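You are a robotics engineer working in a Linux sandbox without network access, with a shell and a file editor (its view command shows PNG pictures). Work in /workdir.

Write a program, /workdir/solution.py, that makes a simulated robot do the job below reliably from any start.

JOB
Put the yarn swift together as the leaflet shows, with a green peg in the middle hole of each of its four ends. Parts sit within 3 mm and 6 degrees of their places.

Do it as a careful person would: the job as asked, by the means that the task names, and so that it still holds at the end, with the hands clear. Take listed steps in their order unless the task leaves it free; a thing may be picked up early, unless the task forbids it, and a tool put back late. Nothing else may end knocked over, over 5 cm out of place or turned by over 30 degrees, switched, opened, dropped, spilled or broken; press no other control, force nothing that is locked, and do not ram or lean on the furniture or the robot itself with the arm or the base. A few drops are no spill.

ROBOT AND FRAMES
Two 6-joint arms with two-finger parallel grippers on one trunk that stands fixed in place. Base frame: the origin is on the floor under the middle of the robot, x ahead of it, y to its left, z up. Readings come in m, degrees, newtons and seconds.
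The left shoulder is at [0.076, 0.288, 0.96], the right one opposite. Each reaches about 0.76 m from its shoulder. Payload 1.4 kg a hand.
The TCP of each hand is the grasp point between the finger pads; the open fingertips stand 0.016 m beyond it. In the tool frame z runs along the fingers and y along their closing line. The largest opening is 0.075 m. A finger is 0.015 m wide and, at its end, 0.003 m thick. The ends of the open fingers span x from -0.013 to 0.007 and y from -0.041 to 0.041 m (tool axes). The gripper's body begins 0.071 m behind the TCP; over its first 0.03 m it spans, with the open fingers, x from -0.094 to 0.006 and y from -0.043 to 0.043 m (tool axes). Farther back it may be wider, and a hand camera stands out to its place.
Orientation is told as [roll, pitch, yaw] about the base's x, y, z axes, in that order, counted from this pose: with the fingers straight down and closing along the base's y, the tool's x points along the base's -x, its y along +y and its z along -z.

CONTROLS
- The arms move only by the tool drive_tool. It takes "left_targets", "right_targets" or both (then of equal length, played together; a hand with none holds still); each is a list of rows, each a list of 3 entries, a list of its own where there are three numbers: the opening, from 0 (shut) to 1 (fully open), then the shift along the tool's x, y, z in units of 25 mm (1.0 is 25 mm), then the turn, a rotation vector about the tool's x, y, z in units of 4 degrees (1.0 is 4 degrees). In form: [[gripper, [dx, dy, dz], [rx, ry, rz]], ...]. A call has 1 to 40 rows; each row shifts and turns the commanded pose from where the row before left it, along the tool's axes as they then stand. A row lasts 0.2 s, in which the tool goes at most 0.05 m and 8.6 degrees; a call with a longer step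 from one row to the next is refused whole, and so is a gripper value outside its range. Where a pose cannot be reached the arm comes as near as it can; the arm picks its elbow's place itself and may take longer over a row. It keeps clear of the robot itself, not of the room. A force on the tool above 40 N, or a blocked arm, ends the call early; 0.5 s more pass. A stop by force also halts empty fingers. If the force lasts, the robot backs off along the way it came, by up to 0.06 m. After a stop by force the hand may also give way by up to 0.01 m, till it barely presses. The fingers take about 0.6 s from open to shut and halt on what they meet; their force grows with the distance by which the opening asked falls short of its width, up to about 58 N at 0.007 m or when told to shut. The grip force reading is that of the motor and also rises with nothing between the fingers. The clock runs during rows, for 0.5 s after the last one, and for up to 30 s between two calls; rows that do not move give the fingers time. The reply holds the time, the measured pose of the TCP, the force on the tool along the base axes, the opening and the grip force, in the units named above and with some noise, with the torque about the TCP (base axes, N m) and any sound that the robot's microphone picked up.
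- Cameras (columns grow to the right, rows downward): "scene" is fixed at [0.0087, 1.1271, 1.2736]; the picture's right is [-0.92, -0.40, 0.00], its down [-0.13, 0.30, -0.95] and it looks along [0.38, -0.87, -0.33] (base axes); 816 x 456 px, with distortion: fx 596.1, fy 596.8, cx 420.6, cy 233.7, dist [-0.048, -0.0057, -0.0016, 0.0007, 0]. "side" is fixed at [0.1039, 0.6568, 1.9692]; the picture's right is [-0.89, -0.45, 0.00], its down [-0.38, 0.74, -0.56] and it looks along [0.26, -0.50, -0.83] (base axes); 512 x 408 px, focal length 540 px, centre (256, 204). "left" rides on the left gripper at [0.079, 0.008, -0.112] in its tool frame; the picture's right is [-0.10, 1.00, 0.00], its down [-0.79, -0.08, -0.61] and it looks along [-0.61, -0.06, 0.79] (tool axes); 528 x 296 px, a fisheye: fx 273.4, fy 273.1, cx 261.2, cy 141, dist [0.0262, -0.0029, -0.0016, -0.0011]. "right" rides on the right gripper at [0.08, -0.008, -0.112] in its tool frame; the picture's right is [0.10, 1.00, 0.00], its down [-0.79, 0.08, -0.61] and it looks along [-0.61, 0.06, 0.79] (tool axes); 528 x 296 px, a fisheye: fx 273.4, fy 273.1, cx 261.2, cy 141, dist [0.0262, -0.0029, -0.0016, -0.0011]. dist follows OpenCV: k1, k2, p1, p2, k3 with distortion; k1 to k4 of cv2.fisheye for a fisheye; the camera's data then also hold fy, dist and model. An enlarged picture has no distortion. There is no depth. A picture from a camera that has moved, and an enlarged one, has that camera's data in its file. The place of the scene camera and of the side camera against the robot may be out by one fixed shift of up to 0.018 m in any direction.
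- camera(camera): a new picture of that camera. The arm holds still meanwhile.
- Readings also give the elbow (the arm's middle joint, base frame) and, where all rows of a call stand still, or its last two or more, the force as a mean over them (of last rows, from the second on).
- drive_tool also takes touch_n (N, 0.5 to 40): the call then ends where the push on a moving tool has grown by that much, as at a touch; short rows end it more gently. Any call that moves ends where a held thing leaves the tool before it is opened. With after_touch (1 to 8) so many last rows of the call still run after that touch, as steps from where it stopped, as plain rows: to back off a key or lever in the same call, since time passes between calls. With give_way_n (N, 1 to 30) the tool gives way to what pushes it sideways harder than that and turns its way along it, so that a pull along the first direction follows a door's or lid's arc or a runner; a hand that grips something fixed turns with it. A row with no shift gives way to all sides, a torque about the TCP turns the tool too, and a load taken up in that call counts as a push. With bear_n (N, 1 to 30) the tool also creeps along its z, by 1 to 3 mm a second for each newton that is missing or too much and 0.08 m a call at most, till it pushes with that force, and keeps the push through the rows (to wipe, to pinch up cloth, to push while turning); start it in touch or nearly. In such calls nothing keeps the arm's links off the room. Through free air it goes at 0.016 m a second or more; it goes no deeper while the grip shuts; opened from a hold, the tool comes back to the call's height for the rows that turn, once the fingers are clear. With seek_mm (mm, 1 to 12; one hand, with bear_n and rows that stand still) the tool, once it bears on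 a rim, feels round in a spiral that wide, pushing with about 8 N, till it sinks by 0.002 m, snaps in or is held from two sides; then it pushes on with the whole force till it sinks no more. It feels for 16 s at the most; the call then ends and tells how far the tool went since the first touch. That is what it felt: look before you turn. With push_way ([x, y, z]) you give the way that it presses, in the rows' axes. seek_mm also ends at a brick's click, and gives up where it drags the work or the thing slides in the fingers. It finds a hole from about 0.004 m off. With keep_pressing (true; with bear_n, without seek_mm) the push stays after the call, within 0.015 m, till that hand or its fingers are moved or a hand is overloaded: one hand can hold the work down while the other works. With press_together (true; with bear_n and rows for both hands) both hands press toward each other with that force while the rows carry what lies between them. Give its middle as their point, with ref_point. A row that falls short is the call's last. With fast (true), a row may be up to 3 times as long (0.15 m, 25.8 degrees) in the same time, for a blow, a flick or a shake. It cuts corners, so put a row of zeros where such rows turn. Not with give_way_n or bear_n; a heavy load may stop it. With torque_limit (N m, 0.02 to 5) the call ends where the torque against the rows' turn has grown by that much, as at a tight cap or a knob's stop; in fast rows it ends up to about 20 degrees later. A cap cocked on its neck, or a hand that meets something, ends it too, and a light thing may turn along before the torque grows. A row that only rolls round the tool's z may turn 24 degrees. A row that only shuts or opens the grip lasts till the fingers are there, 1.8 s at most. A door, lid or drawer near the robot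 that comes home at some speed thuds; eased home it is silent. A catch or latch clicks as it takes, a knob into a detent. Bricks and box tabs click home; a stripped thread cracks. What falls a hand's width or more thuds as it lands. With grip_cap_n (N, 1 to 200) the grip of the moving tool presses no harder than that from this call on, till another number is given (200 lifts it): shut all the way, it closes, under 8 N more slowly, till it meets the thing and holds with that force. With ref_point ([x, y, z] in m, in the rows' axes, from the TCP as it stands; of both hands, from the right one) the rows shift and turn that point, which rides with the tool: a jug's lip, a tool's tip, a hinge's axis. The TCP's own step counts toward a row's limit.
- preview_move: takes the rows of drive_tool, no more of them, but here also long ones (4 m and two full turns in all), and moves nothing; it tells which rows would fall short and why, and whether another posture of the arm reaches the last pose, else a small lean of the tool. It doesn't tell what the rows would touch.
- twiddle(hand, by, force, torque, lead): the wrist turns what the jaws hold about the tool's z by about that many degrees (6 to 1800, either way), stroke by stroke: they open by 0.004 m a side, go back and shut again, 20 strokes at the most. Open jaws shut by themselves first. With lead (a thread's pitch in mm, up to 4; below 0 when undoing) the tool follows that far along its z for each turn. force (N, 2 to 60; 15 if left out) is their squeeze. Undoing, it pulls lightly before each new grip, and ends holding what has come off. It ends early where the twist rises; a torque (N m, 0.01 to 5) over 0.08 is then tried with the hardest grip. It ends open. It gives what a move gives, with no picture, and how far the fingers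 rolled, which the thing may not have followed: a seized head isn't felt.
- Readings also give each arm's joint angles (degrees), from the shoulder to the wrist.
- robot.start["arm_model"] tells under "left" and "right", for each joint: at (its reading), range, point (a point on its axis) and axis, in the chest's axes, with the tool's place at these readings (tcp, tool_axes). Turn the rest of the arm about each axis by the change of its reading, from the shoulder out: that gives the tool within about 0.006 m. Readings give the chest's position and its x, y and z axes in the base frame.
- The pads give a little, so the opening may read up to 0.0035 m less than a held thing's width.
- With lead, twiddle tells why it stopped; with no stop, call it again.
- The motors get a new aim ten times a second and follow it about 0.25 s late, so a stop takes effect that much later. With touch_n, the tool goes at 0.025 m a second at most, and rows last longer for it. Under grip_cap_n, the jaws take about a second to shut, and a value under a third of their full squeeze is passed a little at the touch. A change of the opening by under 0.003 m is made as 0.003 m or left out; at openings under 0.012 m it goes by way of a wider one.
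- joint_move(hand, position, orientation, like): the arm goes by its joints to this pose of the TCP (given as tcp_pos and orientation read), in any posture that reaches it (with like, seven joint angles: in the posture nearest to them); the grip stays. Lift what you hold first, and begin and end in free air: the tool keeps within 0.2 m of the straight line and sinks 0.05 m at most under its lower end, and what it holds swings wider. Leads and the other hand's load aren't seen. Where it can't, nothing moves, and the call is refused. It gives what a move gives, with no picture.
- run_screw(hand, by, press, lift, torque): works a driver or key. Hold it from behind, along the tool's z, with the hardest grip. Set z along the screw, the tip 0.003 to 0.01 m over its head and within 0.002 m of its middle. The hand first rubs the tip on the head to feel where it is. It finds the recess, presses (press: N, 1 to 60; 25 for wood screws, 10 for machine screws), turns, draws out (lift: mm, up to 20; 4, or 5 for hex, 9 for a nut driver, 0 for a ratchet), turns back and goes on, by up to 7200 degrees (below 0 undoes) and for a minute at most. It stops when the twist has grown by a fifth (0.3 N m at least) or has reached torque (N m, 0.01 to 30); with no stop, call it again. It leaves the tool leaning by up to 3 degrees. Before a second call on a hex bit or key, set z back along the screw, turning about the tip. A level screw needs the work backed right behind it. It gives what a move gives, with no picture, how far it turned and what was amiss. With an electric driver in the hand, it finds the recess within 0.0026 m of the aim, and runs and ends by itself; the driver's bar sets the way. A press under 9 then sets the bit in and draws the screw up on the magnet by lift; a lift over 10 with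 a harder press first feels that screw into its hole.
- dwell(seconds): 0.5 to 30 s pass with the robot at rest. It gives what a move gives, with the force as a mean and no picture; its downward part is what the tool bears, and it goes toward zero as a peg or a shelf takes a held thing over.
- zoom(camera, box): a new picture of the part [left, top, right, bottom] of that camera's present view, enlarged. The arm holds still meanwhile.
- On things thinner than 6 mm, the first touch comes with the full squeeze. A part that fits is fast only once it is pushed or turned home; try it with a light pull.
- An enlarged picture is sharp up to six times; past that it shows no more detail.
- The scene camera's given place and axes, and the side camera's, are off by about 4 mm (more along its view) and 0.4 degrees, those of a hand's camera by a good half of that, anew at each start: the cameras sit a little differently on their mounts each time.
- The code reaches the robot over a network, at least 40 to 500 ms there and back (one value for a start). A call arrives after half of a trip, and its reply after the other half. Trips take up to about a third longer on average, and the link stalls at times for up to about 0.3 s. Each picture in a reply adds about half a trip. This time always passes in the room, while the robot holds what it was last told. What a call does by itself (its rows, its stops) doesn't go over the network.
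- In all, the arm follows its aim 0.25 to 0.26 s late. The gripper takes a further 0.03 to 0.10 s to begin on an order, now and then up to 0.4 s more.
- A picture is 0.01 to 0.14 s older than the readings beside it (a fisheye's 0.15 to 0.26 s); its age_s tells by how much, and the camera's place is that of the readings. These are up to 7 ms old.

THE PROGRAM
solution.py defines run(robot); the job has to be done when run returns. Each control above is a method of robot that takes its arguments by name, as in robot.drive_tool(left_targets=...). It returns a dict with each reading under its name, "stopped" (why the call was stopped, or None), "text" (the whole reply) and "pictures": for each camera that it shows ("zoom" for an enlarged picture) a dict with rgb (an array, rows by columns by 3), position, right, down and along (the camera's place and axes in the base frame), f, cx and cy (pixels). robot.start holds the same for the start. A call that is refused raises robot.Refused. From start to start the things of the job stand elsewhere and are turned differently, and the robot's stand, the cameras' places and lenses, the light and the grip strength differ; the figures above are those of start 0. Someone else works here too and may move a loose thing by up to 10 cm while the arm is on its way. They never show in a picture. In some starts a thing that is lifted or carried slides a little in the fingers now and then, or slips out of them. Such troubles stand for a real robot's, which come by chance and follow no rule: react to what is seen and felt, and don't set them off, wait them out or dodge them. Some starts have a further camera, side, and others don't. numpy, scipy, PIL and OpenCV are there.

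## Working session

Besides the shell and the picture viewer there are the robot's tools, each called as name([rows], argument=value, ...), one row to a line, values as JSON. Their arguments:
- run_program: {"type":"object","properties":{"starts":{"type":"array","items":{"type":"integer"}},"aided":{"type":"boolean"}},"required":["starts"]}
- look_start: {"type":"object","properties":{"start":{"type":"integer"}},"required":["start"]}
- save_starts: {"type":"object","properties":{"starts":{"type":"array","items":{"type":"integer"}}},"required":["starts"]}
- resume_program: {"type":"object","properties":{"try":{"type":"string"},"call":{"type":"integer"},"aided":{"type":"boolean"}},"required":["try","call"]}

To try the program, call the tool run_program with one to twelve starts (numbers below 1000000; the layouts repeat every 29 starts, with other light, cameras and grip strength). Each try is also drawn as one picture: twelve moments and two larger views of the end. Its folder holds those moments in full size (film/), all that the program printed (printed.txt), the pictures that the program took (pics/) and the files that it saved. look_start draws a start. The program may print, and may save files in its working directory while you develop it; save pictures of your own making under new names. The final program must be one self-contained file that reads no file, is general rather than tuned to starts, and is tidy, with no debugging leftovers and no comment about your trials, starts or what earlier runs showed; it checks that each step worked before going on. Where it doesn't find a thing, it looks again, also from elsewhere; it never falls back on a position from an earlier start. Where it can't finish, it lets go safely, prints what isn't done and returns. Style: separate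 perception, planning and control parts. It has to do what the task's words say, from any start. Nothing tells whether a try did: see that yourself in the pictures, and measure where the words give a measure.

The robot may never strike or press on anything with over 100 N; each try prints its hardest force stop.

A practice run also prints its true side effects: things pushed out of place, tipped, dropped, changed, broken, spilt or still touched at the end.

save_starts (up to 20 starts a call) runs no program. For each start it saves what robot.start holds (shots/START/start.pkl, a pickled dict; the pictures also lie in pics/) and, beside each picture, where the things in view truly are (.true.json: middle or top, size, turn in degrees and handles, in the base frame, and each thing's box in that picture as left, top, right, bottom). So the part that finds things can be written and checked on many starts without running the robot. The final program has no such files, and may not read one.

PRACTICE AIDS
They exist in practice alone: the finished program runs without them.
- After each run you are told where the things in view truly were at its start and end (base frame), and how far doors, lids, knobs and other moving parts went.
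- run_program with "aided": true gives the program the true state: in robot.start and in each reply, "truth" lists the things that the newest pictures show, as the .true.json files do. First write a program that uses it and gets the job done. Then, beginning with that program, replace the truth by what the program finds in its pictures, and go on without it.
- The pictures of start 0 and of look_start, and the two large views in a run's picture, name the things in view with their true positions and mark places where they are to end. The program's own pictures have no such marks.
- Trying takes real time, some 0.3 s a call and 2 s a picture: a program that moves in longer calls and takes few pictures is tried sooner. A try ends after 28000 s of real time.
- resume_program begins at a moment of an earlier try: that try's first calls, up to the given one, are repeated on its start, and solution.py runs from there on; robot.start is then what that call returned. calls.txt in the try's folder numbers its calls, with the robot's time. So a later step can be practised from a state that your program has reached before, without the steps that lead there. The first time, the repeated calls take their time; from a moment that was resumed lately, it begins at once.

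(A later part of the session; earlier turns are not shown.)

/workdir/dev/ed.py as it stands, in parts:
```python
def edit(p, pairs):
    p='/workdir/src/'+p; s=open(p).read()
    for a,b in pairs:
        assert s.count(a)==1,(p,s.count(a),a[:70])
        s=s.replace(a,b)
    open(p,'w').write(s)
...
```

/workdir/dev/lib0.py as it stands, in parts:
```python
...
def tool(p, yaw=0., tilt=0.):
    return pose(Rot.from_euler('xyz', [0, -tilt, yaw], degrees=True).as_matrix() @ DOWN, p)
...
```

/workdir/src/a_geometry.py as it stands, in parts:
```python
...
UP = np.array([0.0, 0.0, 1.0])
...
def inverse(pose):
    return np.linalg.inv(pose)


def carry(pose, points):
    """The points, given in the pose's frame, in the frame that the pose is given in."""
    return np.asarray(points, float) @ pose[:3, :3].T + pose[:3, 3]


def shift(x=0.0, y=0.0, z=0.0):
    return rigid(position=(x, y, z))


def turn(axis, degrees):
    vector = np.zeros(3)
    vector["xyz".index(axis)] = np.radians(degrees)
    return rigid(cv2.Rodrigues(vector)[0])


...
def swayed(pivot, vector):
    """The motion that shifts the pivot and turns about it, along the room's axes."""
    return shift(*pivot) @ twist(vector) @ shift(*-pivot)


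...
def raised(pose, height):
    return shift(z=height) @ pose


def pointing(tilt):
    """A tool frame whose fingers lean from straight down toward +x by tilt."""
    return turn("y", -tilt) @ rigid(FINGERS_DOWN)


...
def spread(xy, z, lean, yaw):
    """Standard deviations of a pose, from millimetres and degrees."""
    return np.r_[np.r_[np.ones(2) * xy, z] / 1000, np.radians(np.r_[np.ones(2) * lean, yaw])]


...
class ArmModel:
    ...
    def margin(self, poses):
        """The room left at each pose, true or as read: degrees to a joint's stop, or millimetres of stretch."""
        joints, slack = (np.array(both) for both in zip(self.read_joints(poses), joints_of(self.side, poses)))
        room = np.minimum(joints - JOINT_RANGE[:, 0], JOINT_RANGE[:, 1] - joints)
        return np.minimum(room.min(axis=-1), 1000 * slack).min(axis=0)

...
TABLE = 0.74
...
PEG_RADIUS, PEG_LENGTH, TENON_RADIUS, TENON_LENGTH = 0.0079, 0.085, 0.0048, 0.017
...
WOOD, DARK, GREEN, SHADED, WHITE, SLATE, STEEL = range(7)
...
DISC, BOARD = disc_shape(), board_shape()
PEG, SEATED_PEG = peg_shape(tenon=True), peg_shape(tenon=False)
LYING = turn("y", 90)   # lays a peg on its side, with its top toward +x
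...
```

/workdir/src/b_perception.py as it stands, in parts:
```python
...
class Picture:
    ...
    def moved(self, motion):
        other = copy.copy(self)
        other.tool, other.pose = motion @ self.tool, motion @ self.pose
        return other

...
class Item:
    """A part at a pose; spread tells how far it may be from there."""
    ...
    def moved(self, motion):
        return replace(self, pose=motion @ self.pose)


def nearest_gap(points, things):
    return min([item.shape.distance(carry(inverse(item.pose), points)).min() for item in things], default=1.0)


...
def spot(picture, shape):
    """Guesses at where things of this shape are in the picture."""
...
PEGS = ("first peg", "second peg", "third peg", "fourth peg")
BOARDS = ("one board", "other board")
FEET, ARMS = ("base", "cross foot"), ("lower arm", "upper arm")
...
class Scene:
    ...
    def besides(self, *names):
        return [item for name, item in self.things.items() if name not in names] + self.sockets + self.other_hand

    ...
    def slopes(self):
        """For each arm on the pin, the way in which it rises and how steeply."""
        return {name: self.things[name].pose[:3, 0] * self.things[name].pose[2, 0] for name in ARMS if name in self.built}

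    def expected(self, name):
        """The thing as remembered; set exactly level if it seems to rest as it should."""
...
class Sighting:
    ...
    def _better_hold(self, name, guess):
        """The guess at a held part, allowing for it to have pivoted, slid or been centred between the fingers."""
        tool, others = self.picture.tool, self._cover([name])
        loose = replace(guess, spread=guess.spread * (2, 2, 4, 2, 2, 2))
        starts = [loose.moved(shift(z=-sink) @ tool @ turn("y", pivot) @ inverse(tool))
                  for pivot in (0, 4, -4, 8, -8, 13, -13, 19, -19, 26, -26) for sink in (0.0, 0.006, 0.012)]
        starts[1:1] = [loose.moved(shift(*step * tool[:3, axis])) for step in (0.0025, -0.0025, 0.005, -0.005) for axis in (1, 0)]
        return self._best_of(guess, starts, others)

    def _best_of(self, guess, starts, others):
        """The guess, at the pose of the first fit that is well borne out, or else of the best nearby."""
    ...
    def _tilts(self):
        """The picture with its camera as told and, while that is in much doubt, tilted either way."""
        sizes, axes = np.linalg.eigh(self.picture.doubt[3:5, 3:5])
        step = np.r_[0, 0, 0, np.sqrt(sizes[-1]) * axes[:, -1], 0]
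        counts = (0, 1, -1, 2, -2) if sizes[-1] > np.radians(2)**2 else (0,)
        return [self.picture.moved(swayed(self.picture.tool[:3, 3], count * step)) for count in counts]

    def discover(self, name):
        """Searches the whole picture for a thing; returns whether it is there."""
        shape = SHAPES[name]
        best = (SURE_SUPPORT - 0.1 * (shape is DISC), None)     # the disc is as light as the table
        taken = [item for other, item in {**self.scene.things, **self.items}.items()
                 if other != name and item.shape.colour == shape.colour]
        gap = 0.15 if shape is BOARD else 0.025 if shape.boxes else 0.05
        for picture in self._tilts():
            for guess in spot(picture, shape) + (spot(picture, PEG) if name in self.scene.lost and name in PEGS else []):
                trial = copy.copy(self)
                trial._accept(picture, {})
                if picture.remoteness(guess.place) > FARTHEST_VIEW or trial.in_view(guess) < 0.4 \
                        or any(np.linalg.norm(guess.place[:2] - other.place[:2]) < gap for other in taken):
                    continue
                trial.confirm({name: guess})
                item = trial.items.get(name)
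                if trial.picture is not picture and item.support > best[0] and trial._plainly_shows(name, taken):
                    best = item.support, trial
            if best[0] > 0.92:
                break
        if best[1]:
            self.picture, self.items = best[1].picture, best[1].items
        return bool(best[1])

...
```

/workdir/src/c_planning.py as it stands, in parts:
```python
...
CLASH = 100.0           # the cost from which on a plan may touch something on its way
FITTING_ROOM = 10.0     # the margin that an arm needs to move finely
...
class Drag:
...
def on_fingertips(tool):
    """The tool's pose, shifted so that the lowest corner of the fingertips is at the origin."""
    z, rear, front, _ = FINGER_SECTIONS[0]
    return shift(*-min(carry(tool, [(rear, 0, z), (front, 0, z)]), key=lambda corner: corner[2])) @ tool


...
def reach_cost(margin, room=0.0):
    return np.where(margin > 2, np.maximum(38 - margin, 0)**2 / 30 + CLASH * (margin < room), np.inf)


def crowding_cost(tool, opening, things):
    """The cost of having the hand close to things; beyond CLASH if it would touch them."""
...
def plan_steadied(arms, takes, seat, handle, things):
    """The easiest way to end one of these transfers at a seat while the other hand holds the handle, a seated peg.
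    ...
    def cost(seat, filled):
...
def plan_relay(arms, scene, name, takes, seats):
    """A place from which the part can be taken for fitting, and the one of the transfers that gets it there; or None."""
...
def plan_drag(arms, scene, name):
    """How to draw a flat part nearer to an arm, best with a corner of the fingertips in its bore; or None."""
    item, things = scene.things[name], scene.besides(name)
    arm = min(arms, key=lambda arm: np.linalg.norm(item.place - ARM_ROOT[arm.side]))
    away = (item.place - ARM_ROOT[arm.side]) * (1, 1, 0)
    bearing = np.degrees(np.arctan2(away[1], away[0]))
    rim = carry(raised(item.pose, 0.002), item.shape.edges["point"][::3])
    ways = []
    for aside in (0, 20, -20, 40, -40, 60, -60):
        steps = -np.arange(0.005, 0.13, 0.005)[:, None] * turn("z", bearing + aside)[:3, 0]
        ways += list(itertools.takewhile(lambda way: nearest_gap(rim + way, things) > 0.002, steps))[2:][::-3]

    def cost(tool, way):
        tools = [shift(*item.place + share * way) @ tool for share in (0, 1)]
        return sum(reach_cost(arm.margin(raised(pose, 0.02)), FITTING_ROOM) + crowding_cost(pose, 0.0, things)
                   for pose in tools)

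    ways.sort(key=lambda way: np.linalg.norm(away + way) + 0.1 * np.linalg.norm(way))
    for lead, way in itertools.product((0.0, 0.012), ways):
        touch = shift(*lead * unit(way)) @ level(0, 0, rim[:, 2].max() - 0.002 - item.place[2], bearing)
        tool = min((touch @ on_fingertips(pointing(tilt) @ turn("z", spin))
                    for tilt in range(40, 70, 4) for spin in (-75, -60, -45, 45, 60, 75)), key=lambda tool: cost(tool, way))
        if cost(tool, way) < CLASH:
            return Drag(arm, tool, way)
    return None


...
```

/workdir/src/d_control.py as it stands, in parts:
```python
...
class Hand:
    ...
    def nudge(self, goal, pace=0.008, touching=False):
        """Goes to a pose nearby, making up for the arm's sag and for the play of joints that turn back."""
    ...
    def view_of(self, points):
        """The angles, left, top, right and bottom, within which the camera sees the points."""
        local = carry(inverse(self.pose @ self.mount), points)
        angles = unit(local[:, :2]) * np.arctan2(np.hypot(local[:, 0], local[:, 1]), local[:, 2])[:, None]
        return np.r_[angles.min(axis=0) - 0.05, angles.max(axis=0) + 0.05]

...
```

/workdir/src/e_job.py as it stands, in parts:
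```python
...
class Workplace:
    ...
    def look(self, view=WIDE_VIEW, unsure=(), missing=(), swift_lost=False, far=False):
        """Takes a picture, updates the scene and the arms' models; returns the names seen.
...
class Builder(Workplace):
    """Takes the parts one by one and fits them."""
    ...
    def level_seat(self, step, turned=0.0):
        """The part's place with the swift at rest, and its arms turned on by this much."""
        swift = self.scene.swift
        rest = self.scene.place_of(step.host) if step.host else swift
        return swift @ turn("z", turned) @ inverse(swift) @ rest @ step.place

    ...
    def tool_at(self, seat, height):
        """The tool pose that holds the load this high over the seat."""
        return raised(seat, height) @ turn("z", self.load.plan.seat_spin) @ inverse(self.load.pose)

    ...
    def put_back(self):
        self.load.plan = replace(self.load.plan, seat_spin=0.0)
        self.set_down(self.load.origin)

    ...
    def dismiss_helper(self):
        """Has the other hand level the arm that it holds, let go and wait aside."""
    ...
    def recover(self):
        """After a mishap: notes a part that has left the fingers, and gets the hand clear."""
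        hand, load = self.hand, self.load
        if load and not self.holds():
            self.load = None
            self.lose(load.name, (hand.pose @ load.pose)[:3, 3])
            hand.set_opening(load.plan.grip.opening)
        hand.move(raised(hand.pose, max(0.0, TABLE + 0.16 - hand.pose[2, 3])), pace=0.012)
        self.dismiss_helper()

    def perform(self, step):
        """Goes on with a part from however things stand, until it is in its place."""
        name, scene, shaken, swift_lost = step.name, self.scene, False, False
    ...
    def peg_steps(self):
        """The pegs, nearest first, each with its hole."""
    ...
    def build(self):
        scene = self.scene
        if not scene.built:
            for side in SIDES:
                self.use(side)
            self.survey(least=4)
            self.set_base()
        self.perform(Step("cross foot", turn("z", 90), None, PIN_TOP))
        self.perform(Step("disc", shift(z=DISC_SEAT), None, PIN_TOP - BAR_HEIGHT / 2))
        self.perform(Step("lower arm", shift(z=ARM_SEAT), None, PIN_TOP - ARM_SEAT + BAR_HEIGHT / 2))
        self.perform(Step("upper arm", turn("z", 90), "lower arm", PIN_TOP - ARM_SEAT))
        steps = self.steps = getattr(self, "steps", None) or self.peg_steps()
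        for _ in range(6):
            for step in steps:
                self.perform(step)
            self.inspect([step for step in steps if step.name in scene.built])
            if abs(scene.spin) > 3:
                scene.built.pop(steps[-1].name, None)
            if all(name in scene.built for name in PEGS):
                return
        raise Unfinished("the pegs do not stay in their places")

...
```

```bash
cd /workdir; cp -r src bak/src_17; cat build.sh; cat dev/z_debug.py; cat dev/ed.py; awk 'length > 120 {print FILENAME": "FNR": "length}' src/*.py; grep -n "leaning" -r src dev/*.py | head -20
```

```text
#!/bin/sh
# build.sh [final]
cd /workdir; cat src/[a-z]_*.py > solution.py
[ "$1" = final ] || cat dev/z_debug.py >> solution.py
python3 -c "import ast;ast.parse(open('/workdir/solution.py').read())"


# ---- development tracing (not part of the final program)
import pickle as _pickle, time as _time, traceback as _tb, io as _io, base64 as _b64, zlib as _zl
_LOG = open("trace.txt", "w")
_REC, _LOOKS = [], {}
_STATE = dict(call=0, t=0.0, last={})
def _p(*a): print(*a, file=_LOG, flush=True)
def _f(v, n=1): return "[" + " ".join(f"{x:.{n}f}" for x in np.ravel(v)) + "]"
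def _d(a, b):
    e = untwist(inverse(a) @ b); return _f(e[:3] * 1000) + _f(np.degrees(e[3:]))
class _Robot:
    def __init__(self, robot): self._r, self.start, self.Refused = robot, robot.start, robot.Refused
    def __getattr__(self, name):
        def call(**kw):
            r = getattr(self._r, name)(**kw)
            _STATE["call"] += 1; _STATE["t"] = r.get("time_s", _STATE["t"]); _STATE["last"] = r
            keep = {k: v for k, v in r.items() if k not in ("pictures", "text", "arm_model")}
            keep["pictures"] = {c: {k: v for k, v in p.items() if k != "rgb"} for c, p in (r.get("pictures") or {}).items()}
            _REC.append((name, kw, keep))
            for line in r.get("text", "").splitlines():
                if "sound" in line or "heard" in line or "stopped" in line or "short" in line: _p("   !!", _STATE["call"], line[:200])
            return r
        return call
def _dumps(obj):
    names = {id(v): k for k, v in globals().items() if isinstance(v, Shape) or isinstance(v, type) and v.__module__ == Shape.__module__}
    class P(_pickle.Pickler):
        def persistent_id(s, o): return "robot" if isinstance(o, _Robot) else names.get(id(o))
    f = _io.BytesIO(); P(f, 4).dump(obj); return _zl.compress(f.getvalue())
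def _loads(blob, robot):
    class U(_pickle.Unpickler):
        def persistent_load(s, k): return robot if k == "robot" else globals()[k]
    return U(_io.BytesIO(_zl.decompress(blob))).load()
def _wrap(cls, name, before=None, after=None):
    inner = getattr(cls, name)
    def outer(self, *a, **k):
        if before: before(self, *a, **k)
        out = inner(self, *a, **k)
        if after: after(self, out, *a, **k)
        return out
    setattr(cls, name, outer)
_SHORT = {"one board": "B1", "other board": "B2", "base": "ba", "cross foot": "ft", "lower arm": "lo", "upper arm": "up", "disc": "di",
          "first peg": "p1", "second peg": "p2", "third peg": "p3", "fourth peg": "p4"}
_TRUE = {"base": "swift base", "cross foot": "dark cross foot", "disc": "bearing disc", "lower arm": "swift arm", "upper arm": "swift arm"}
def _off(name, item):
    c = [t["centre"][:2] for t in _STATE["last"].get("truth") or [] if t["name"].endswith(_TRUE.get(name) or ("yarn peg" if "peg" in name else "board"))]
    return min((item.place[:2] - np.array(x) for x in c), key=np.linalg.norm) * 1000 if c else None
def _mis(self, step):
    m = Misfit.of(self.scene.things[step.name], self.seat(step))
    return f"h{1000 * m.height:.1f} m{_f(1000 * (turn('z', 180 - yaw_of(self.hand.pose))[:2, :2] @ m.miss))} l{m.lean:.1f} t{m.twist:.1f}"
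def _looked(self, seen, *a, **k):
    th, step = self.scene.things, _STATE.get("step")
    if self.load and step and self.load.name != step.name: step = _STATE.get("steps", {}).get(self.load.name, step)
    s = " ".join(f"{_SHORT.get(n, n)}{min(99, th[n].support * 100):.0f}" for n in th if n in seen)
    offs = [o for o in (_off(n, th[n]) for n in seen) if o is not None]
    if offs: s += " W" + _f(np.median(offs, axis=0), 0)
    if step and step.name in seen and self.scene.swift is not None:
        if self.load or k.get("unsure"): s += " " + _mis(self, step)
        if self.load and step.name in PEGS: s += f" above{1000 * Misfit.of(th[step.name], self.level_seat(step)).height:.1f}"
        if self.load and apart(self.load.pose, inverse(self.load.plan.grip.tool))[1] > 2.5: s += " hand" + _d(inverse(self.load.plan.grip.tool), self.load.pose)
        if not self.load and not k.get("unsure") and "plan" in _STATE: s += " grasp" + _d(th[step.name].pose, self.hand.pose @ inverse(_STATE["plan"].grip.tool))
    if self.load and getattr(self.load, "slopes", None) and self.load.name in PEGS:
        s += " dt" + _f([np.degrees((v - self.load.slopes[n]) @ th[n].pose[:3, 0]) if n in seen else 9 for n, v in self.scene.slopes().items()], 2)
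    if "lower arm" in self.scene.built and abs(self.scene.spin) > 1: s += f" spin{self.scene.spin:.1f}"
    if k.get("swift_lost"): s += " SWIFT" + _f(self.scene.swift[:2, 3], 3) + f"y{yaw_of(self.scene.swift):.0f}"
    if k.get("missing"):
        s += "\n      " + " ".join(f"{_SHORT[n]}{_f(th[n].place, 3)}y{yaw_of(th[n].pose):.0f}l{lean_of(th[n].pose):.1f}" for n in k["missing"] if n in th)
    _p(f"  #{_STATE['call']} {self.hand.side[0]} {s}")
def _looking(self, *a, **k): _LOOKS[_STATE["call"] + 1] = _dumps((self, a, k, _STATE.get("step")))
_wrap(Workplace, "look", before=_looking, after=_looked)
def _taking(self, step, plan, *a, **k):
    _STATE["plan"], name = plan, step.name
    _STATE.setdefault("steps", {})[name] = step
    _p(f"TAKE {name} #{_STATE['call']} t={_STATE['t']} {plan.arm.side} tilt {lean_of(plan.grip.tool):.0f} x{plan.grip.tool[0,3]*1000:.0f} spins {plan.spin} {plan.seat_spin} cost {plan.cost:.0f} at {_f(self.scene.things[name].place, 3)}")
_wrap(Builder, "take", before=_taking)
def _performing(self, step):
    _STATE.update(step=step); _STATE.pop("plan", None)
    if step.name not in self.scene.built:
        _LOOKS[-_STATE["call"]] = _dumps((self, (), {}, step))
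        _p(f"STEP {step.name} #{_STATE['call']} seat {_f(self.seat(step)[:3,3],3)} yaw {yaw_of(self.seat(step)):.0f} errors", *[_f(a.errors[:6]) + _f(a.errors[9:12], 0) for a in self.arms])
_wrap(Builder, "perform", before=_performing)
for _n in ("search", "search_swift", "survey", "dive", "sink", "plug_in", "let_go", "recover", "lose", "drag", "set_down", "steady", "put_back", "ease_off"):
    _wrap(Builder, _n, before=lambda self, *a, _n=_n, **k: _p("   >", _n, *[_f(1000 * (x[:3, 3] if x.ndim == 2 else x)) if isinstance(x, np.ndarray) else _f(1000 * x.way) + _f(lean_of(x.tool)) if isinstance(x, Drag) else f"{x.arm.side} tilt {lean_of(x.grip.tool):.0f} spin {x.spin}" if isinstance(x, Transfer) else x for x in a if not isinstance(x, Step)]))
def _sounded(self, out, step, touches):
    _p("    sound_out", _f(1000 * np.median(touches, axis=0)), "droop", _f(1000 * out[1]), _d(step.place, out[0].place))
_wrap(Builder, "sound_out", after=_sounded)
_wrap(Hand, "stir", after=lambda self, out, r: _p(f"    stir {1000 * r:.1f}"))
_wrap(Hand, "press", after=lambda self, out, point, force: _p(f"    press {force:.0f}"))
_wrap(Hand, "nudge", after=lambda self, out, *a, **k: _p(f"     nudge err{_f((self.pose - a[0])[:3, 3] * 1000)} lag{_f(self.lag[:3] * 1000)} F{_f(_STATE['last'][self.side + '_force'], 0)} w{self.opening*1000:.1f}"))
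_wrap(Hand, "shut_softly", after=lambda self, out: _p(f"     jaw soft -> {self.opening*1000:.1f}"))
_wrap(Hand, "set_opening", after=lambda self, out, o: _p(f"     jaw {o*1000:.0f} -> {self.opening*1000:.1f}"))
def print(*a, _print=print, **k):
    _print(*a, **k)
    if "file" not in k: _p("SAID", *a)
_run, _RESUME = run, None
def run(robot):
    t0 = _time.time(); wrapped = _Robot(robot)
    if _RESUME:
        state = _loads(_b64.b64decode(_RESUME), wrapped)[0]
        Builder.__init__ = lambda self, robot: vars(self).update(vars(state))
        vars(state).setdefault("helper", None); vars(state.scene).setdefault("other_hand", [])
        if hasattr(state, "steps") and isinstance(state.steps[0].handles[0], str):
            by = {s.name: s for s in state.steps}
            for s in state.steps: s.handles = tuple(by[n] for n in s.handles)
    try: _run(wrapped)
    except Exception:
        _p(_tb.format_exc()); raise
    finally:
        _p(f"END real {_time.time() - t0:.0f}s cpu {_time.process_time():.0f}s calls {_STATE['call']}")
        _pickle.dump(dict(start=robot.start, calls=_REC, looks=_LOOKS), open("rec.pkl", "wb"))
def edit(p, pairs):
    p='/workdir/src/'+p; s=open(p).read()
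    for a,b in pairs:
        assert s.count(a)==1,(p,s.count(a),a[:70])
        s=s.replace(a,b)
    open(p,'w').write(s)
def between(p,start,end,new):
    p='/workdir/src/'+p; s=open(p).read(); a=s.index(start); b=s.index(end,a) if end else len(s)
    open(p,'w').write(s[:a]+new+s[b:])
src/a_geometry.py: 192: 123
src/b_perception.py: 143: 121
src/b_perception.py: 175: 123
src/b_perception.py: 430: 123
src/b_perception.py: 475: 122
src/b_perception.py: 646: 127
src/b_perception.py: 715: 130
src/b_perception.py: 791: 121
src/c_planning.py: 84: 127
src/c_planning.py: 141: 122
src/c_planning.py: 200: 121
src/c_planning.py: 207: 127
src/c_planning.py: 209: 121
src/c_planning.py: 240: 124
src/d_control.py: 49: 124
src/e_job.py: 68: 123
src/e_job.py: 113: 123
src/e_job.py: 189: 123
src/e_job.py: 193: 122
src/e_job.py: 350: 121
src/e_job.py: 389: 124
src/e_job.py: 390: 121
src/e_job.py: 391: 128
src/e_job.py: 427: 121
src/e_job.py: 469: 122
src/b_perception.py:131:    leaning: np.ndarray = None  # the further step, in its own axes, that the picture alone asks for
src/b_perception.py:331:        current[k].leaning = current[k].doubt @ pull
src/b_perception.py:609:        return (sway_between(guess.pose, seen.pose) + axes @ seen.leaning, slope,
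```

```bash
cd /workdir; cat dev/sm.py; cat dev/resume.py; ls runs | tail -30; df -h . | tail -1
```

```text
"""sm.py RUN [starts] : one line per step"""
import sys,glob,re
for f in sorted(glob.glob(f'/workdir/runs/{sys.argv[1]}_start*/trace.txt'),key=lambda f:int(re.search(r'start(\d+)',f)[1])):
    s=re.search(r'start(\d+)',f)[1]
    if sys.argv[2:] and s not in sys.argv[2:]: continue
    out=f'== {s}:'; cur=None; W=[]
    for l in open(f):
        if l.startswith('STEP'): m=re.match(r'STEP (.*) #(\d+)',l); out+=' | '+(m[1][:2]+m[1].split()[-1][0] if ' ' in m[1] else m[1][:2])+'#'+m[2]+' '
        elif l.startswith('TAKE'): m=re.search(r'(left|right) tilt (\d+).*cost (\d+)',l); out+=m[1][0].upper()+m[2]+(f'c{m[3]}' if int(m[3])>15 else '')
        elif '> dive' in l: out+='d'
        elif 'stir' in l: out+='s'
        elif l.startswith('SAID'): out+=' <'+l[5:].strip().replace('Trying again: ','')[:60]+'> '
        elif '> lose' in l: out+=' LOSE '
        elif '> search_swift' in l: out+=' SS '
        elif '> survey' in l and '|' in out: out+=' SURVEY '
        elif l.startswith('END') or 'Error' in l: out+=' '+l.strip()
        m=re.search(r'W\[(\S+) (\S+)\]',l)
        if m: W.append(max(abs(float(m[1])),abs(float(m[2]))))
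    print(out[:900],'Wmax',max(W[4:] or [0]))
"""resume.py RUNFOLDER CALL : builds solution.py so that it goes on from the state after that call of the run (a step's start, or the call before a look)"""
import sys, pickle, base64, subprocess
L=pickle.load(open(f'/workdir/runs/{sys.argv[1]}/rec.pkl','rb'))['looks']; n=int(sys.argv[2])
subprocess.run('/workdir/build.sh')
open('/workdir/solution.py','a').write('_RESUME = %r\n'%base64.b64encode(L[-n] if -n in L else L[n+1]).decode())
050_start99
051_start101
052_start87
053_start103
054_start101
054_start105
054_start116
054_start117
054_start118
054_start119
054_start120
054_start121
054_start122
054_start123
054_start87
054_start92
055_start124
055_start125
055_start126
055_start127
055_start128
055_start129
055_start130
055_start131
055_start132
055_start133
055_start134
055_start145
056_start130
057_start130
/dev/vda        252G   13G   69G  17% /
```

```bash
cd /workdir; grep -h "^SAID" runs/04[0-9]*/trace.txt runs/05*/trace.txt | sed 's/first\|second\|third\|fourth/Nth/' | sort | uniq -c | sort -rn | head -40; grep -l "cannot be made out" runs/*/trace.txt
```

```text
     76 SAID The yarn swift is together.
     67 SAID Trying again: the hand did not get to the Nth peg.
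     66 SAID Trying again: the swift is not where it was.
     20 SAID Trying again: the Nth peg cannot be made out between the fingers.
     12 SAID Trying again: the lower arm cannot be made out between the fingers.
     10 SAID Not finished: the Nth peg does not sit in its place.
      9 SAID Trying again: the hand did not come to rest over the Nth peg's place.
      8 SAID Trying again: the base is not where it was.
      8 SAID Trying again: the Nth peg would not go in.
      4 SAID Trying again: the hand did not come to rest over the disc's place.
      4 SAID Trying again: the Nth peg is not where it was.
      3 SAID Trying again: the left hand was stopped (stopped in row 7 (left hand): the held thing left the tool; the commanded pose is now the measured one).
      3 SAID Not finished: the Nth peg would not go in.
      3 SAID Not finished: the Nth peg is out of reach.
      2 SAID Trying again: the left hand was stopped (stopped in row 13 (left hand): the held thing left the tool; the commanded pose is now the measured one).
      2 SAID Trying again: the disc is not where it was.
      2 SAID Not finished: the disc is out of reach.
      2 SAID Not finished: the Nth peg cannot be made out between the fingers.
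      2 SAID Not finished: could not find the Nth peg.
      1 SAID pressed    #92 z840.4 F[]  lo[0.33 -0.16] up[-0.19 0.02] | b430,46 a-45/0 a46/0 p1/-73 p0/-12 p0/-58
      1 SAID pressed    #73 z840.2 F[]  lo[0.02 -0.11] up[-0.19 0.01] | b430,46 a-45/0 a46/0 p0/-73 p0/-12 p0/-59
      1 SAID pressed    #56 z840.0 F[]  lo[0.10 -0.18] up[-0.26 0.02] | b430,46 a-45/0 a46/0 p0/-73 p0/-12 p0/-59
      1 SAID pressed    #39 z839.2 F[]  lo[0.77 -0.13] up[-0.26 -0.33] | b430,46 a-45/1 a46/1 p2/-72 p0/-12 p-1/-59
      1 SAID pressed    #20 z843.4 F[]  lo[0.05 -0.14] up[-0.28 -0.03] | b430,46 a-45/0 a46/0 p0/-72 p0/-12 p0/-59
      1 SAID pressed    #128 z838.3 F[]  lo[0.07 -0.08] up[-0.21 -0.02] | b430,46 a-44/0 a46/0 p0/-72 p0/-12 p0/-58
      1 SAID pressed    #111 z837.5 F[]  lo[0.55 -0.03] up[-0.27 -0.21] | b430,46 a-45/1 a46/1 p2/-72 p0/-12 p-1/-58
      1 SAID lifted     #96 z843.9 F[]  lo[-0.05 0.15] up[0.08 -0.00] | b430,46 a-45/0 a46/0 p0/-73 p0/-12 p2/-58
      1 SAID lifted     #94 z842.5 F[]  lo[-0.06 -0.14] up[-0.22 -0.03] | b430,46 a-45/0 a46/0 p0/-73 p0/-12 p1/-58
      1 SAID lifted     #75 z843.8 F[]  lo[-0.05 -0.12] up[-0.22 -0.09] | b430,46 a-45/0 a46/0 p0/-73 p0/-13 p4/-59
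      1 SAID lifted     #58 z843.5 F[]  lo[0.01 -0.16] up[-0.23 -0.05] | b430,46 a-45/0 a46/0 p0/-73 p0/-12 p2/-59
      1 SAID lifted     #41 z842.2 F[]  lo[-0.03 -0.24] up[-0.22 -0.04] | b430,46 a-45/0 a46/0 p0/-73 p0/-12 p2/-59
      1 SAID lifted     #3 z844.0 F[]  lo[-0.10 -0.05] up[-0.13 -0.19] | b430,46 a-45/0 a46/0 p0/-72 p0/-12 p2/-60
      1 SAID lifted     #24 z847.7 F[]  lo[-0.01 -0.20] up[-0.26 -0.06] | b430,46 a-45/0 a46/0 p0/-72 p0/-12 p4/-59
      1 SAID lifted     #22 z844.8 F[]  lo[0.07 -0.14] up[-0.26 -0.07] | b430,46 a-45/0 a46/0 p0/-72 p0/-12 p1/-59
      1 SAID lifted     #130 z841.9 F[]  lo[-0.06 -0.02] up[-0.16 0.00] | b430,46 a-44/0 a46/0 p0/-72 p0/-12 p4/-58
      1 SAID lifted     #113 z840.7 F[]  lo[-0.12 0.05] up[-0.17 0.03] | b430,46 a-44/0 a46/0 p0/-72 p0/-12 p2/-58
      1 SAID left       #99 z930.3 F[]  lo[0.07 -0.08] up[-0.32 0.08] | b430,46 a-45/0 a46/0 p0/-73 p0/-12 p0/-58
      1 SAID left       #78 z930.0 F[]  lo[0.02 0.05] up[-0.19 0.06] | b430,46 a-45/0 a46/0 p0/-73 p0/-13 p0/-59
      1 SAID left       #61 z929.4 F[]  lo[0.06 0.10] up[-0.24 0.04] | b430,46 a-45/0 a46/0 p0/-73 p0/-12 p0/-59
      1 SAID left       #6 z932.6 F[]  lo[0.12 -0.02] up[-0.32 -0.05] | b430,46 a-45/0 a46/0 p0/-72 p0/-12 p0/-60
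runs/042_start29/trace.txt
runs/043_start29/trace.txt
runs/045_start35/trace.txt
runs/046_start65/trace.txt
runs/050_start101/trace.txt
runs/050_start87/trace.txt
```

```bash
cd /workdir; for f in src/*.py; do awk -v f=$f 'length > 120 {print f":"FNR": "$0}' $f; done
```

```text
src/a_geometry.py:192:         return errors[self.OFFSETS], shift(*errors[self.TOOL] / 1000), sway[:3, :3], sway[:3, 3] + errors[self.BASE] / 1000
src/b_perception.py:143:         return np.clip(1.6 * self.spread[1], 0.004, 0.03 if self.shape is BOARD else 0.014 if self.shape.boxes else 0.01)
src/b_perception.py:175:     lifted[(edges["colour"] == GREEN) & (lifted[:, 2] < 0.006), 2] = 0.006     # a peg's shoulder never sinks into its seat
src/b_perception.py:430:         return [Item(shape, pose @ turn("z", yaw) @ LYING @ shift(z=-PEG_LENGTH / 2), spread((5, 100), 100, (10, 4), 0.01))
src/b_perception.py:475:         return {name: self.things[name].pose[:3, 0] * self.things[name].pose[2, 0] for name in ARMS if name in self.built}
src/b_perception.py:646:         return [item for name, item in things.items() if name not in names and item.shape is not BOARD] + self.scene.other_hand
src/b_perception.py:715:         starts[1:1] = [loose.moved(shift(*step * tool[:3, axis])) for step in (0.0025, -0.0025, 0.005, -0.005) for axis in (1, 0)]
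src/b_perception.py:791:             for guess in spot(picture, shape) + (spot(picture, PEG) if name in self.scene.lost and name in PEGS else []):
src/c_planning.py:84:     floor = min(fingers[:, 2].min() - TABLE, nearest_gap(fingers, boards), body[:, 2].min() - TABLE, nearest_gap(body, boards))
src/c_planning.py:141:     """The easy ways to have the tool at a seated peg: cost, spin, and the room the arm takes at these heights over it."""
src/c_planning.py:200:     """A place from which the part can be taken for fitting, and the one of the transfers that gets it there; or None."""
src/c_planning.py:207:     places = [place for place in places if nearest_gap(carry(place, points) * (1, 1, 0) + (TABLE + 0.003) * UP, things) > 0.02]
src/c_planning.py:209:         places += [swayed((item.pose @ middle)[:3, 3], np.radians([0, 0, 0, 0, 0, yaw])) @ item.pose for yaw in yaws[1:]]
src/c_planning.py:240:                     for tilt in range(40, 70, 4) for spin in (-75, -60, -45, 45, 60, 75)), key=lambda tool: cost(tool, way))
src/d_control.py:49:         """By how much the aim lies beyond the reading, apart from the joints' play; a push or the arm's weight cause it."""
src/e_job.py:68:         guesses = {name: scene.expected(name) for name in scene.things if name in new + near or load and name == load.name}
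src/e_job.py:113:         """Looks at the swift from side after side, even if it was shifted or its arms have spun; yields the names seen."""
src/e_job.py:189:         """How a peg can be fitted while the arms are held by another one: the transfer, its step and its hold; or None."""
src/e_job.py:193:                 self.arms, takes, self.level_seat(step), scene.things[handle.name], scene.besides(step.name, handle.name))
src/e_job.py:350:             view = self.hand.view_of(np.r_[around, carry(self.hand.pose @ self.load.pose, [(0, 0, PEG_LENGTH + 0.005)])])
src/e_job.py:389:             if lift > 0.0006 and np.linalg.norm(tilt) < np.radians(0.45) and np.linalg.norm(tilt - last) < np.radians(0.08):
src/e_job.py:390:                 load.slopes, tilt = scene.slopes(), 0 * UP      # the arms no longer follow the hand, so they are at rest
src/e_job.py:391:             lift, last = np.clip(lift, 0.0, 0.01 if count < 6 else 0.0009), tilt    # in the end, a peg that binds may stay high
src/e_job.py:427:         relay = (not plan or plan.cost > CLASH) and name not in PEGS and plan_relay(self.arms, scene, name, takes, seats)
src/e_job.py:469:             self.hand.nudge(shift(*push) @ self.tool_at(self.seat(step), step.gate + goal), pace=0.015, touching=touching)
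```

```bash
cd /workdir; cat > /tmp/e1.py <<'EOF'
import sys; sys.path.insert(0,'dev')
from ed import *
edit('a_geometry.py',[
('''        return errors[self.OFFSETS], shift(*errors[self.TOOL] / 1000), sway[:3, :3], sway[:3, 3] + errors[self.BASE] / 1000
''','''        displacement = sway[:3, 3] + errors[self.BASE] / 1000
        return errors[self.OFFSETS], shift(*errors[self.TOOL] / 1000), sway[:3, :3], displacement
'''),
])
edit('b_perception.py',[
('''    leaning: np.ndarray = None  # the further step, in its own axes, that the picture alone asks for
    doubt: np.ndarray = None    # the covariance of that step
''','''    remainder: np.ndarray = None    # the further step, in its own axes, that the picture alone asks for
    doubt: np.ndarray = None        # the covariance of that step
'''),
('current[k].leaning =','current[k].remainder ='),
('seen.leaning','seen.remainder'),
('''        return np.clip(1.6 * self.spread[1], 0.004, 0.03 if self.shape is BOARD else 0.014 if self.shape.boxes else 0.01)
''','''        most = 0.03 if self.shape is BOARD else 0.014 if self.shape.boxes else 0.01
        return np.clip(1.6 * self.spread[1], 0.004, most)
'''),
('''    lifted[(edges["colour"] == GREEN) & (lifted[:, 2] < 0.006), 2] = 0.006     # a peg's shoulder never sinks into its seat
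''','''    lifted[(edges["colour"] == GREEN) & (lifted[:, 2] < 0.006), 2] = 0.006     # no seat hides a peg's shoulder
'''),
('''        return [Item(shape, pose @ turn("z", yaw) @ LYING @ shift(z=-PEG_LENGTH / 2), spread((5, 100), 100, (10, 4), 0.01))
                for pose in poses for yaw in (0, 180)]
''','''        return [Item(shape, pose @ turn("z", yaw) @ LYING @ shift(z=-PEG_LENGTH / 2),
                     spread((5, 100), 100, (10, 4), 0.01)) for pose in poses for yaw in (0, 180)]
'''),
('''        return {name: self.things[name].pose[:3, 0] * self.things[name].pose[2, 0] for name in ARMS if name in self.built}
''','''        axes = {name: self.things[name].pose[:3, 0] for name in ARMS if name in self.built}
        return {name: axis * axis[2] for name, axis in axes.items()}
'''),
('''        return [item for name, item in things.items() if name not in names and item.shape is not BOARD] + self.scene.other_hand
''','''        return [item for name, item in things.items() if name not in (*names, *BOARDS)] + self.scene.other_hand
'''),
('''        starts = [loose.moved(shift(z=-sink) @ tool @ turn("y", pivot) @ inverse(tool))
                  for pivot in (0, 4, -4, 8, -8, 13, -13, 19, -19, 26, -26) for sink in (0.0, 0.006, 0.012)]
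        starts[1:1] = [loose.moved(shift(*step * tool[:3, axis])) for step in (0.0025, -0.0025, 0.005, -0.005) for axis in (1, 0)]
        return self._best_of(guess, starts, others)
''','''        slides = [shift(*step * tool[:3, axis]) for step in (0.0025, -0.0025, 0.005, -0.005) for axis in (1, 0)]
        swings = [shift(z=-sink) @ tool @ turn("y", pivot) @ inverse(tool)
                  for pivot in (0, 4, -4, 8, -8, 13, -13, 19, -19, 26, -26) for sink in (0.0, 0.006, 0.012)]
        return self._best_of(guess, [loose.moved(motion) for motion in swings[:1] + slides + swings[1:]], others)
'''),
('''        for picture in self._tilts():
            for guess in spot(picture, shape) + (spot(picture, PEG) if name in self.scene.lost and name in PEGS else []):
''','''        may_lie = name in self.scene.lost and name in PEGS
        for picture in self._tilts():
            for guess in spot(picture, shape) + (spot(picture, PEG) if may_lie else []):
'''),
])
edit('c_planning.py',[
('''    floor = min(fingers[:, 2].min() - TABLE, nearest_gap(fingers, boards), body[:, 2].min() - TABLE, nearest_gap(body, boards))
''','''    floor = min(min(points[:, 2].min() - TABLE, nearest_gap(points, boards)) for points in (fingers, body))
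'''),
('''    """The easy ways to have the tool at a seated peg: cost, spin, and the room the arm takes at these heights over it."""
''','''    """The easy ways to have the tool at a seated peg: cost, spin, and the room the arm takes at these heights."""
'''),
('''    """A place from which the part can be taken for fitting, and the one of the transfers that gets it there; or None."""
''','''    """A place from which the part can be taken for fitting, and the transfer that gets it there; or None."""
'''),
('''    places = [place for place in places if nearest_gap(carry(place, points) * (1, 1, 0) + (TABLE + 0.003) * UP, things) > 0.02]
''','''    places = [place for place in places
              if nearest_gap(carry(place, points) * (1, 1, 0) + (TABLE + 0.003) * UP, things) > 0.02]
'''),
('''        places += [swayed((item.pose @ middle)[:3, 3], np.radians([0, 0, 0, 0, 0, yaw])) @ item.pose for yaw in yaws[1:]]
''','''        pivot = (item.pose @ middle)[:3, 3]
        places += [swayed(pivot, np.radians([0, 0, 0, 0, 0, yaw])) @ item.pose for yaw in yaws[1:]]
'''),
('''    def cost(tool, way):
        tools = [shift(*item.place + share * way) @ tool for share in (0, 1)]
        return sum(reach_cost(arm.margin(raised(pose, 0.02)), FITTING_ROOM) + crowding_cost(pose, 0.0, things)
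                   for pose in tools)

''','''    def cost(tool, way):
        tools = [shift(*item.place + share * way) @ tool for share in (0, 1)]
        return sum(reach_cost(arm.margin(raised(pose, 0.02)), FITTING_ROOM) + crowding_cost(pose, 0.0, things)
                   for pose in tools)

    attitudes = [on_fingertips(pointing(tilt) @ turn("z", spin))
                 for tilt in range(40, 70, 4) for spin in (-75, -60, -45, 45, 60, 75)]
'''),
('''        tool = min((touch @ on_fingertips(pointing(tilt) @ turn("z", spin))
                    for tilt in range(40, 70, 4) for spin in (-75, -60, -45, 45, 60, 75)), key=lambda tool: cost(tool, way))
''','''        tool = min((touch @ attitude for attitude in attitudes), key=lambda tool: cost(tool, way))
'''),
])
edit('d_control.py',[
('''        """By how much the aim lies beyond the reading, apart from the joints' play; a push or the arm's weight cause it."""
''','''        """By how much a push or the arm's weight keeps the reading from the aim, beyond the joints' play."""
'''),
])
edit('e_job.py',[
('''        guesses = {name: scene.expected(name) for name in scene.things if name in new + near or load and name == load.name}
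''','''        wanted = new + near + ([load.name] if load else [])
        guesses = {name: scene.expected(name) for name in scene.things if name in wanted}
'''),
('''        """Looks at the swift from side after side, even if it was shifted or its arms have spun; yields the names seen."""
''','''        """Looks at the swift from side after side, however it was shifted or spun; yields the names seen."""
'''),
('''        """How a peg can be fitted while the arms are held by another one: the transfer, its step and its hold; or None."""
        scene = self.scene
        for handle in step.handles:
            plans = handle.name in scene.built and plan_steadied(
                self.arms, takes, self.level_seat(step), scene.things[handle.name], scene.besides(step.name, handle.name))
            if plans:
''','''        """A way to fit a peg while the other hand holds a seated one: transfer, that one's step and hold; or None."""
        scene, seat = self.scene, self.level_seat(step)
        for handle in step.handles:
            plans = handle.name in scene.built and plan_steadied(
                self.arms, takes, seat, scene.things[handle.name], scene.besides(step.name, handle.name))
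            if plans:
'''),
('''            view = self.hand.view_of(np.r_[around, carry(self.hand.pose @ self.load.pose, [(0, 0, PEG_LENGTH + 0.005)])])
''','''            top = carry(self.hand.pose @ self.load.pose, [(0, 0, PEG_LENGTH + 0.005)])
            view = self.hand.view_of(np.r_[around, top])
'''),
('''            if lift > 0.0006 and np.linalg.norm(tilt) < np.radians(0.45) and np.linalg.norm(tilt - last) < np.radians(0.08):
                load.slopes, tilt = scene.slopes(), 0 * UP      # the arms no longer follow the hand, so they are at rest
            lift, last = np.clip(lift, 0.0, 0.01 if count < 6 else 0.0009), tilt    # in the end, a peg that binds may stay high
''','''            unmoved = np.linalg.norm(tilt - last) < np.radians(0.08)
            if unmoved and lift > 0.0006 and np.linalg.norm(tilt) < np.radians(0.45):
                load.slopes, tilt = scene.slopes(), 0 * UP      # arms that do not follow the hand are at rest
            last = tilt
            lift = np.clip(lift, 0.0, 0.01 if count < 6 else 0.0009)    # in the end, a peg that binds may stay high
'''),
('''        relay = (not plan or plan.cost > CLASH) and name not in PEGS and plan_relay(self.arms, scene, name, takes, seats)
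''','''        awkward = not plan or plan.cost > CLASH
        relay = awkward and name not in PEGS and plan_relay(self.arms, scene, name, takes, seats)
'''),
('''            self.hand.nudge(shift(*push) @ self.tool_at(self.seat(step), step.gate + goal), pace=0.015, touching=touching)
''','''            target = shift(*push) @ self.tool_at(self.seat(step), step.gate + goal)
            self.hand.nudge(target, pace=0.015, touching=touching)
'''),
('''        steps = self.steps = getattr(self, "steps", None) or self.peg_steps()
''','''        steps = self.peg_steps()
'''),
('''        """After a mishap: notes a part that has left the fingers, and gets the hand clear."""
''','''        """After a mishap: gets the hands clear, and deals with a part that has left the fingers or shifted in them."""
'''),
('''TABLE + 0.16 - hand.pose[2, 3])), pace=0.012)
        self.dismiss_helper()
''','''TABLE + 0.16 - hand.pose[2, 3])), pace=0.012)
        self.dismiss_helper()
        if self.load and load.name not in self.look() and load.name not in PEGS:
            self.put_back()
'''),
])
p='dev/z_debug.py'; s=open(p).read()
s=s.replace('''def _sounded(self''','''_peg_steps = Builder.peg_steps
def _kept_steps(self):
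    self.steps = getattr(self, "steps", None) or _peg_steps(self)
    return self.steps
Builder.peg_steps = _kept_steps
def _sounded(self''')
open(p,'w').write(s)
EOF
python3 /tmp/e1.py; ./build.sh; python3 dev/lint.py; awk 'length > 120 {print FILENAME": "FNR": "length}' src/*.py; cat dev/lint.py
```

```text
unused: []
"""names that are read somewhere but bound nowhere in reach"""
import dis, builtins, types, sys
src=open('/workdir/solution.py').read(); code=compile(src,'solution.py','exec')
top={i.argval for i in dis.get_instructions(code) if i.opname in('STORE_NAME','STORE_GLOBAL')}; used=set()
def walk(c):
    for i in dis.get_instructions(c):
        if i.opname in('LOAD_GLOBAL','LOAD_NAME'):
            used.add(i.argval)
            if i.opname=='LOAD_GLOBAL' and i.argval not in top and not hasattr(builtins,i.argval): print('undefined',i.argval,'in',c.co_name)
    for k in c.co_consts:
        if isinstance(k,types.CodeType): walk(k)
walk(code); print('unused:',sorted(n for n in top-used if not n.startswith('_') and n!='run'))
```

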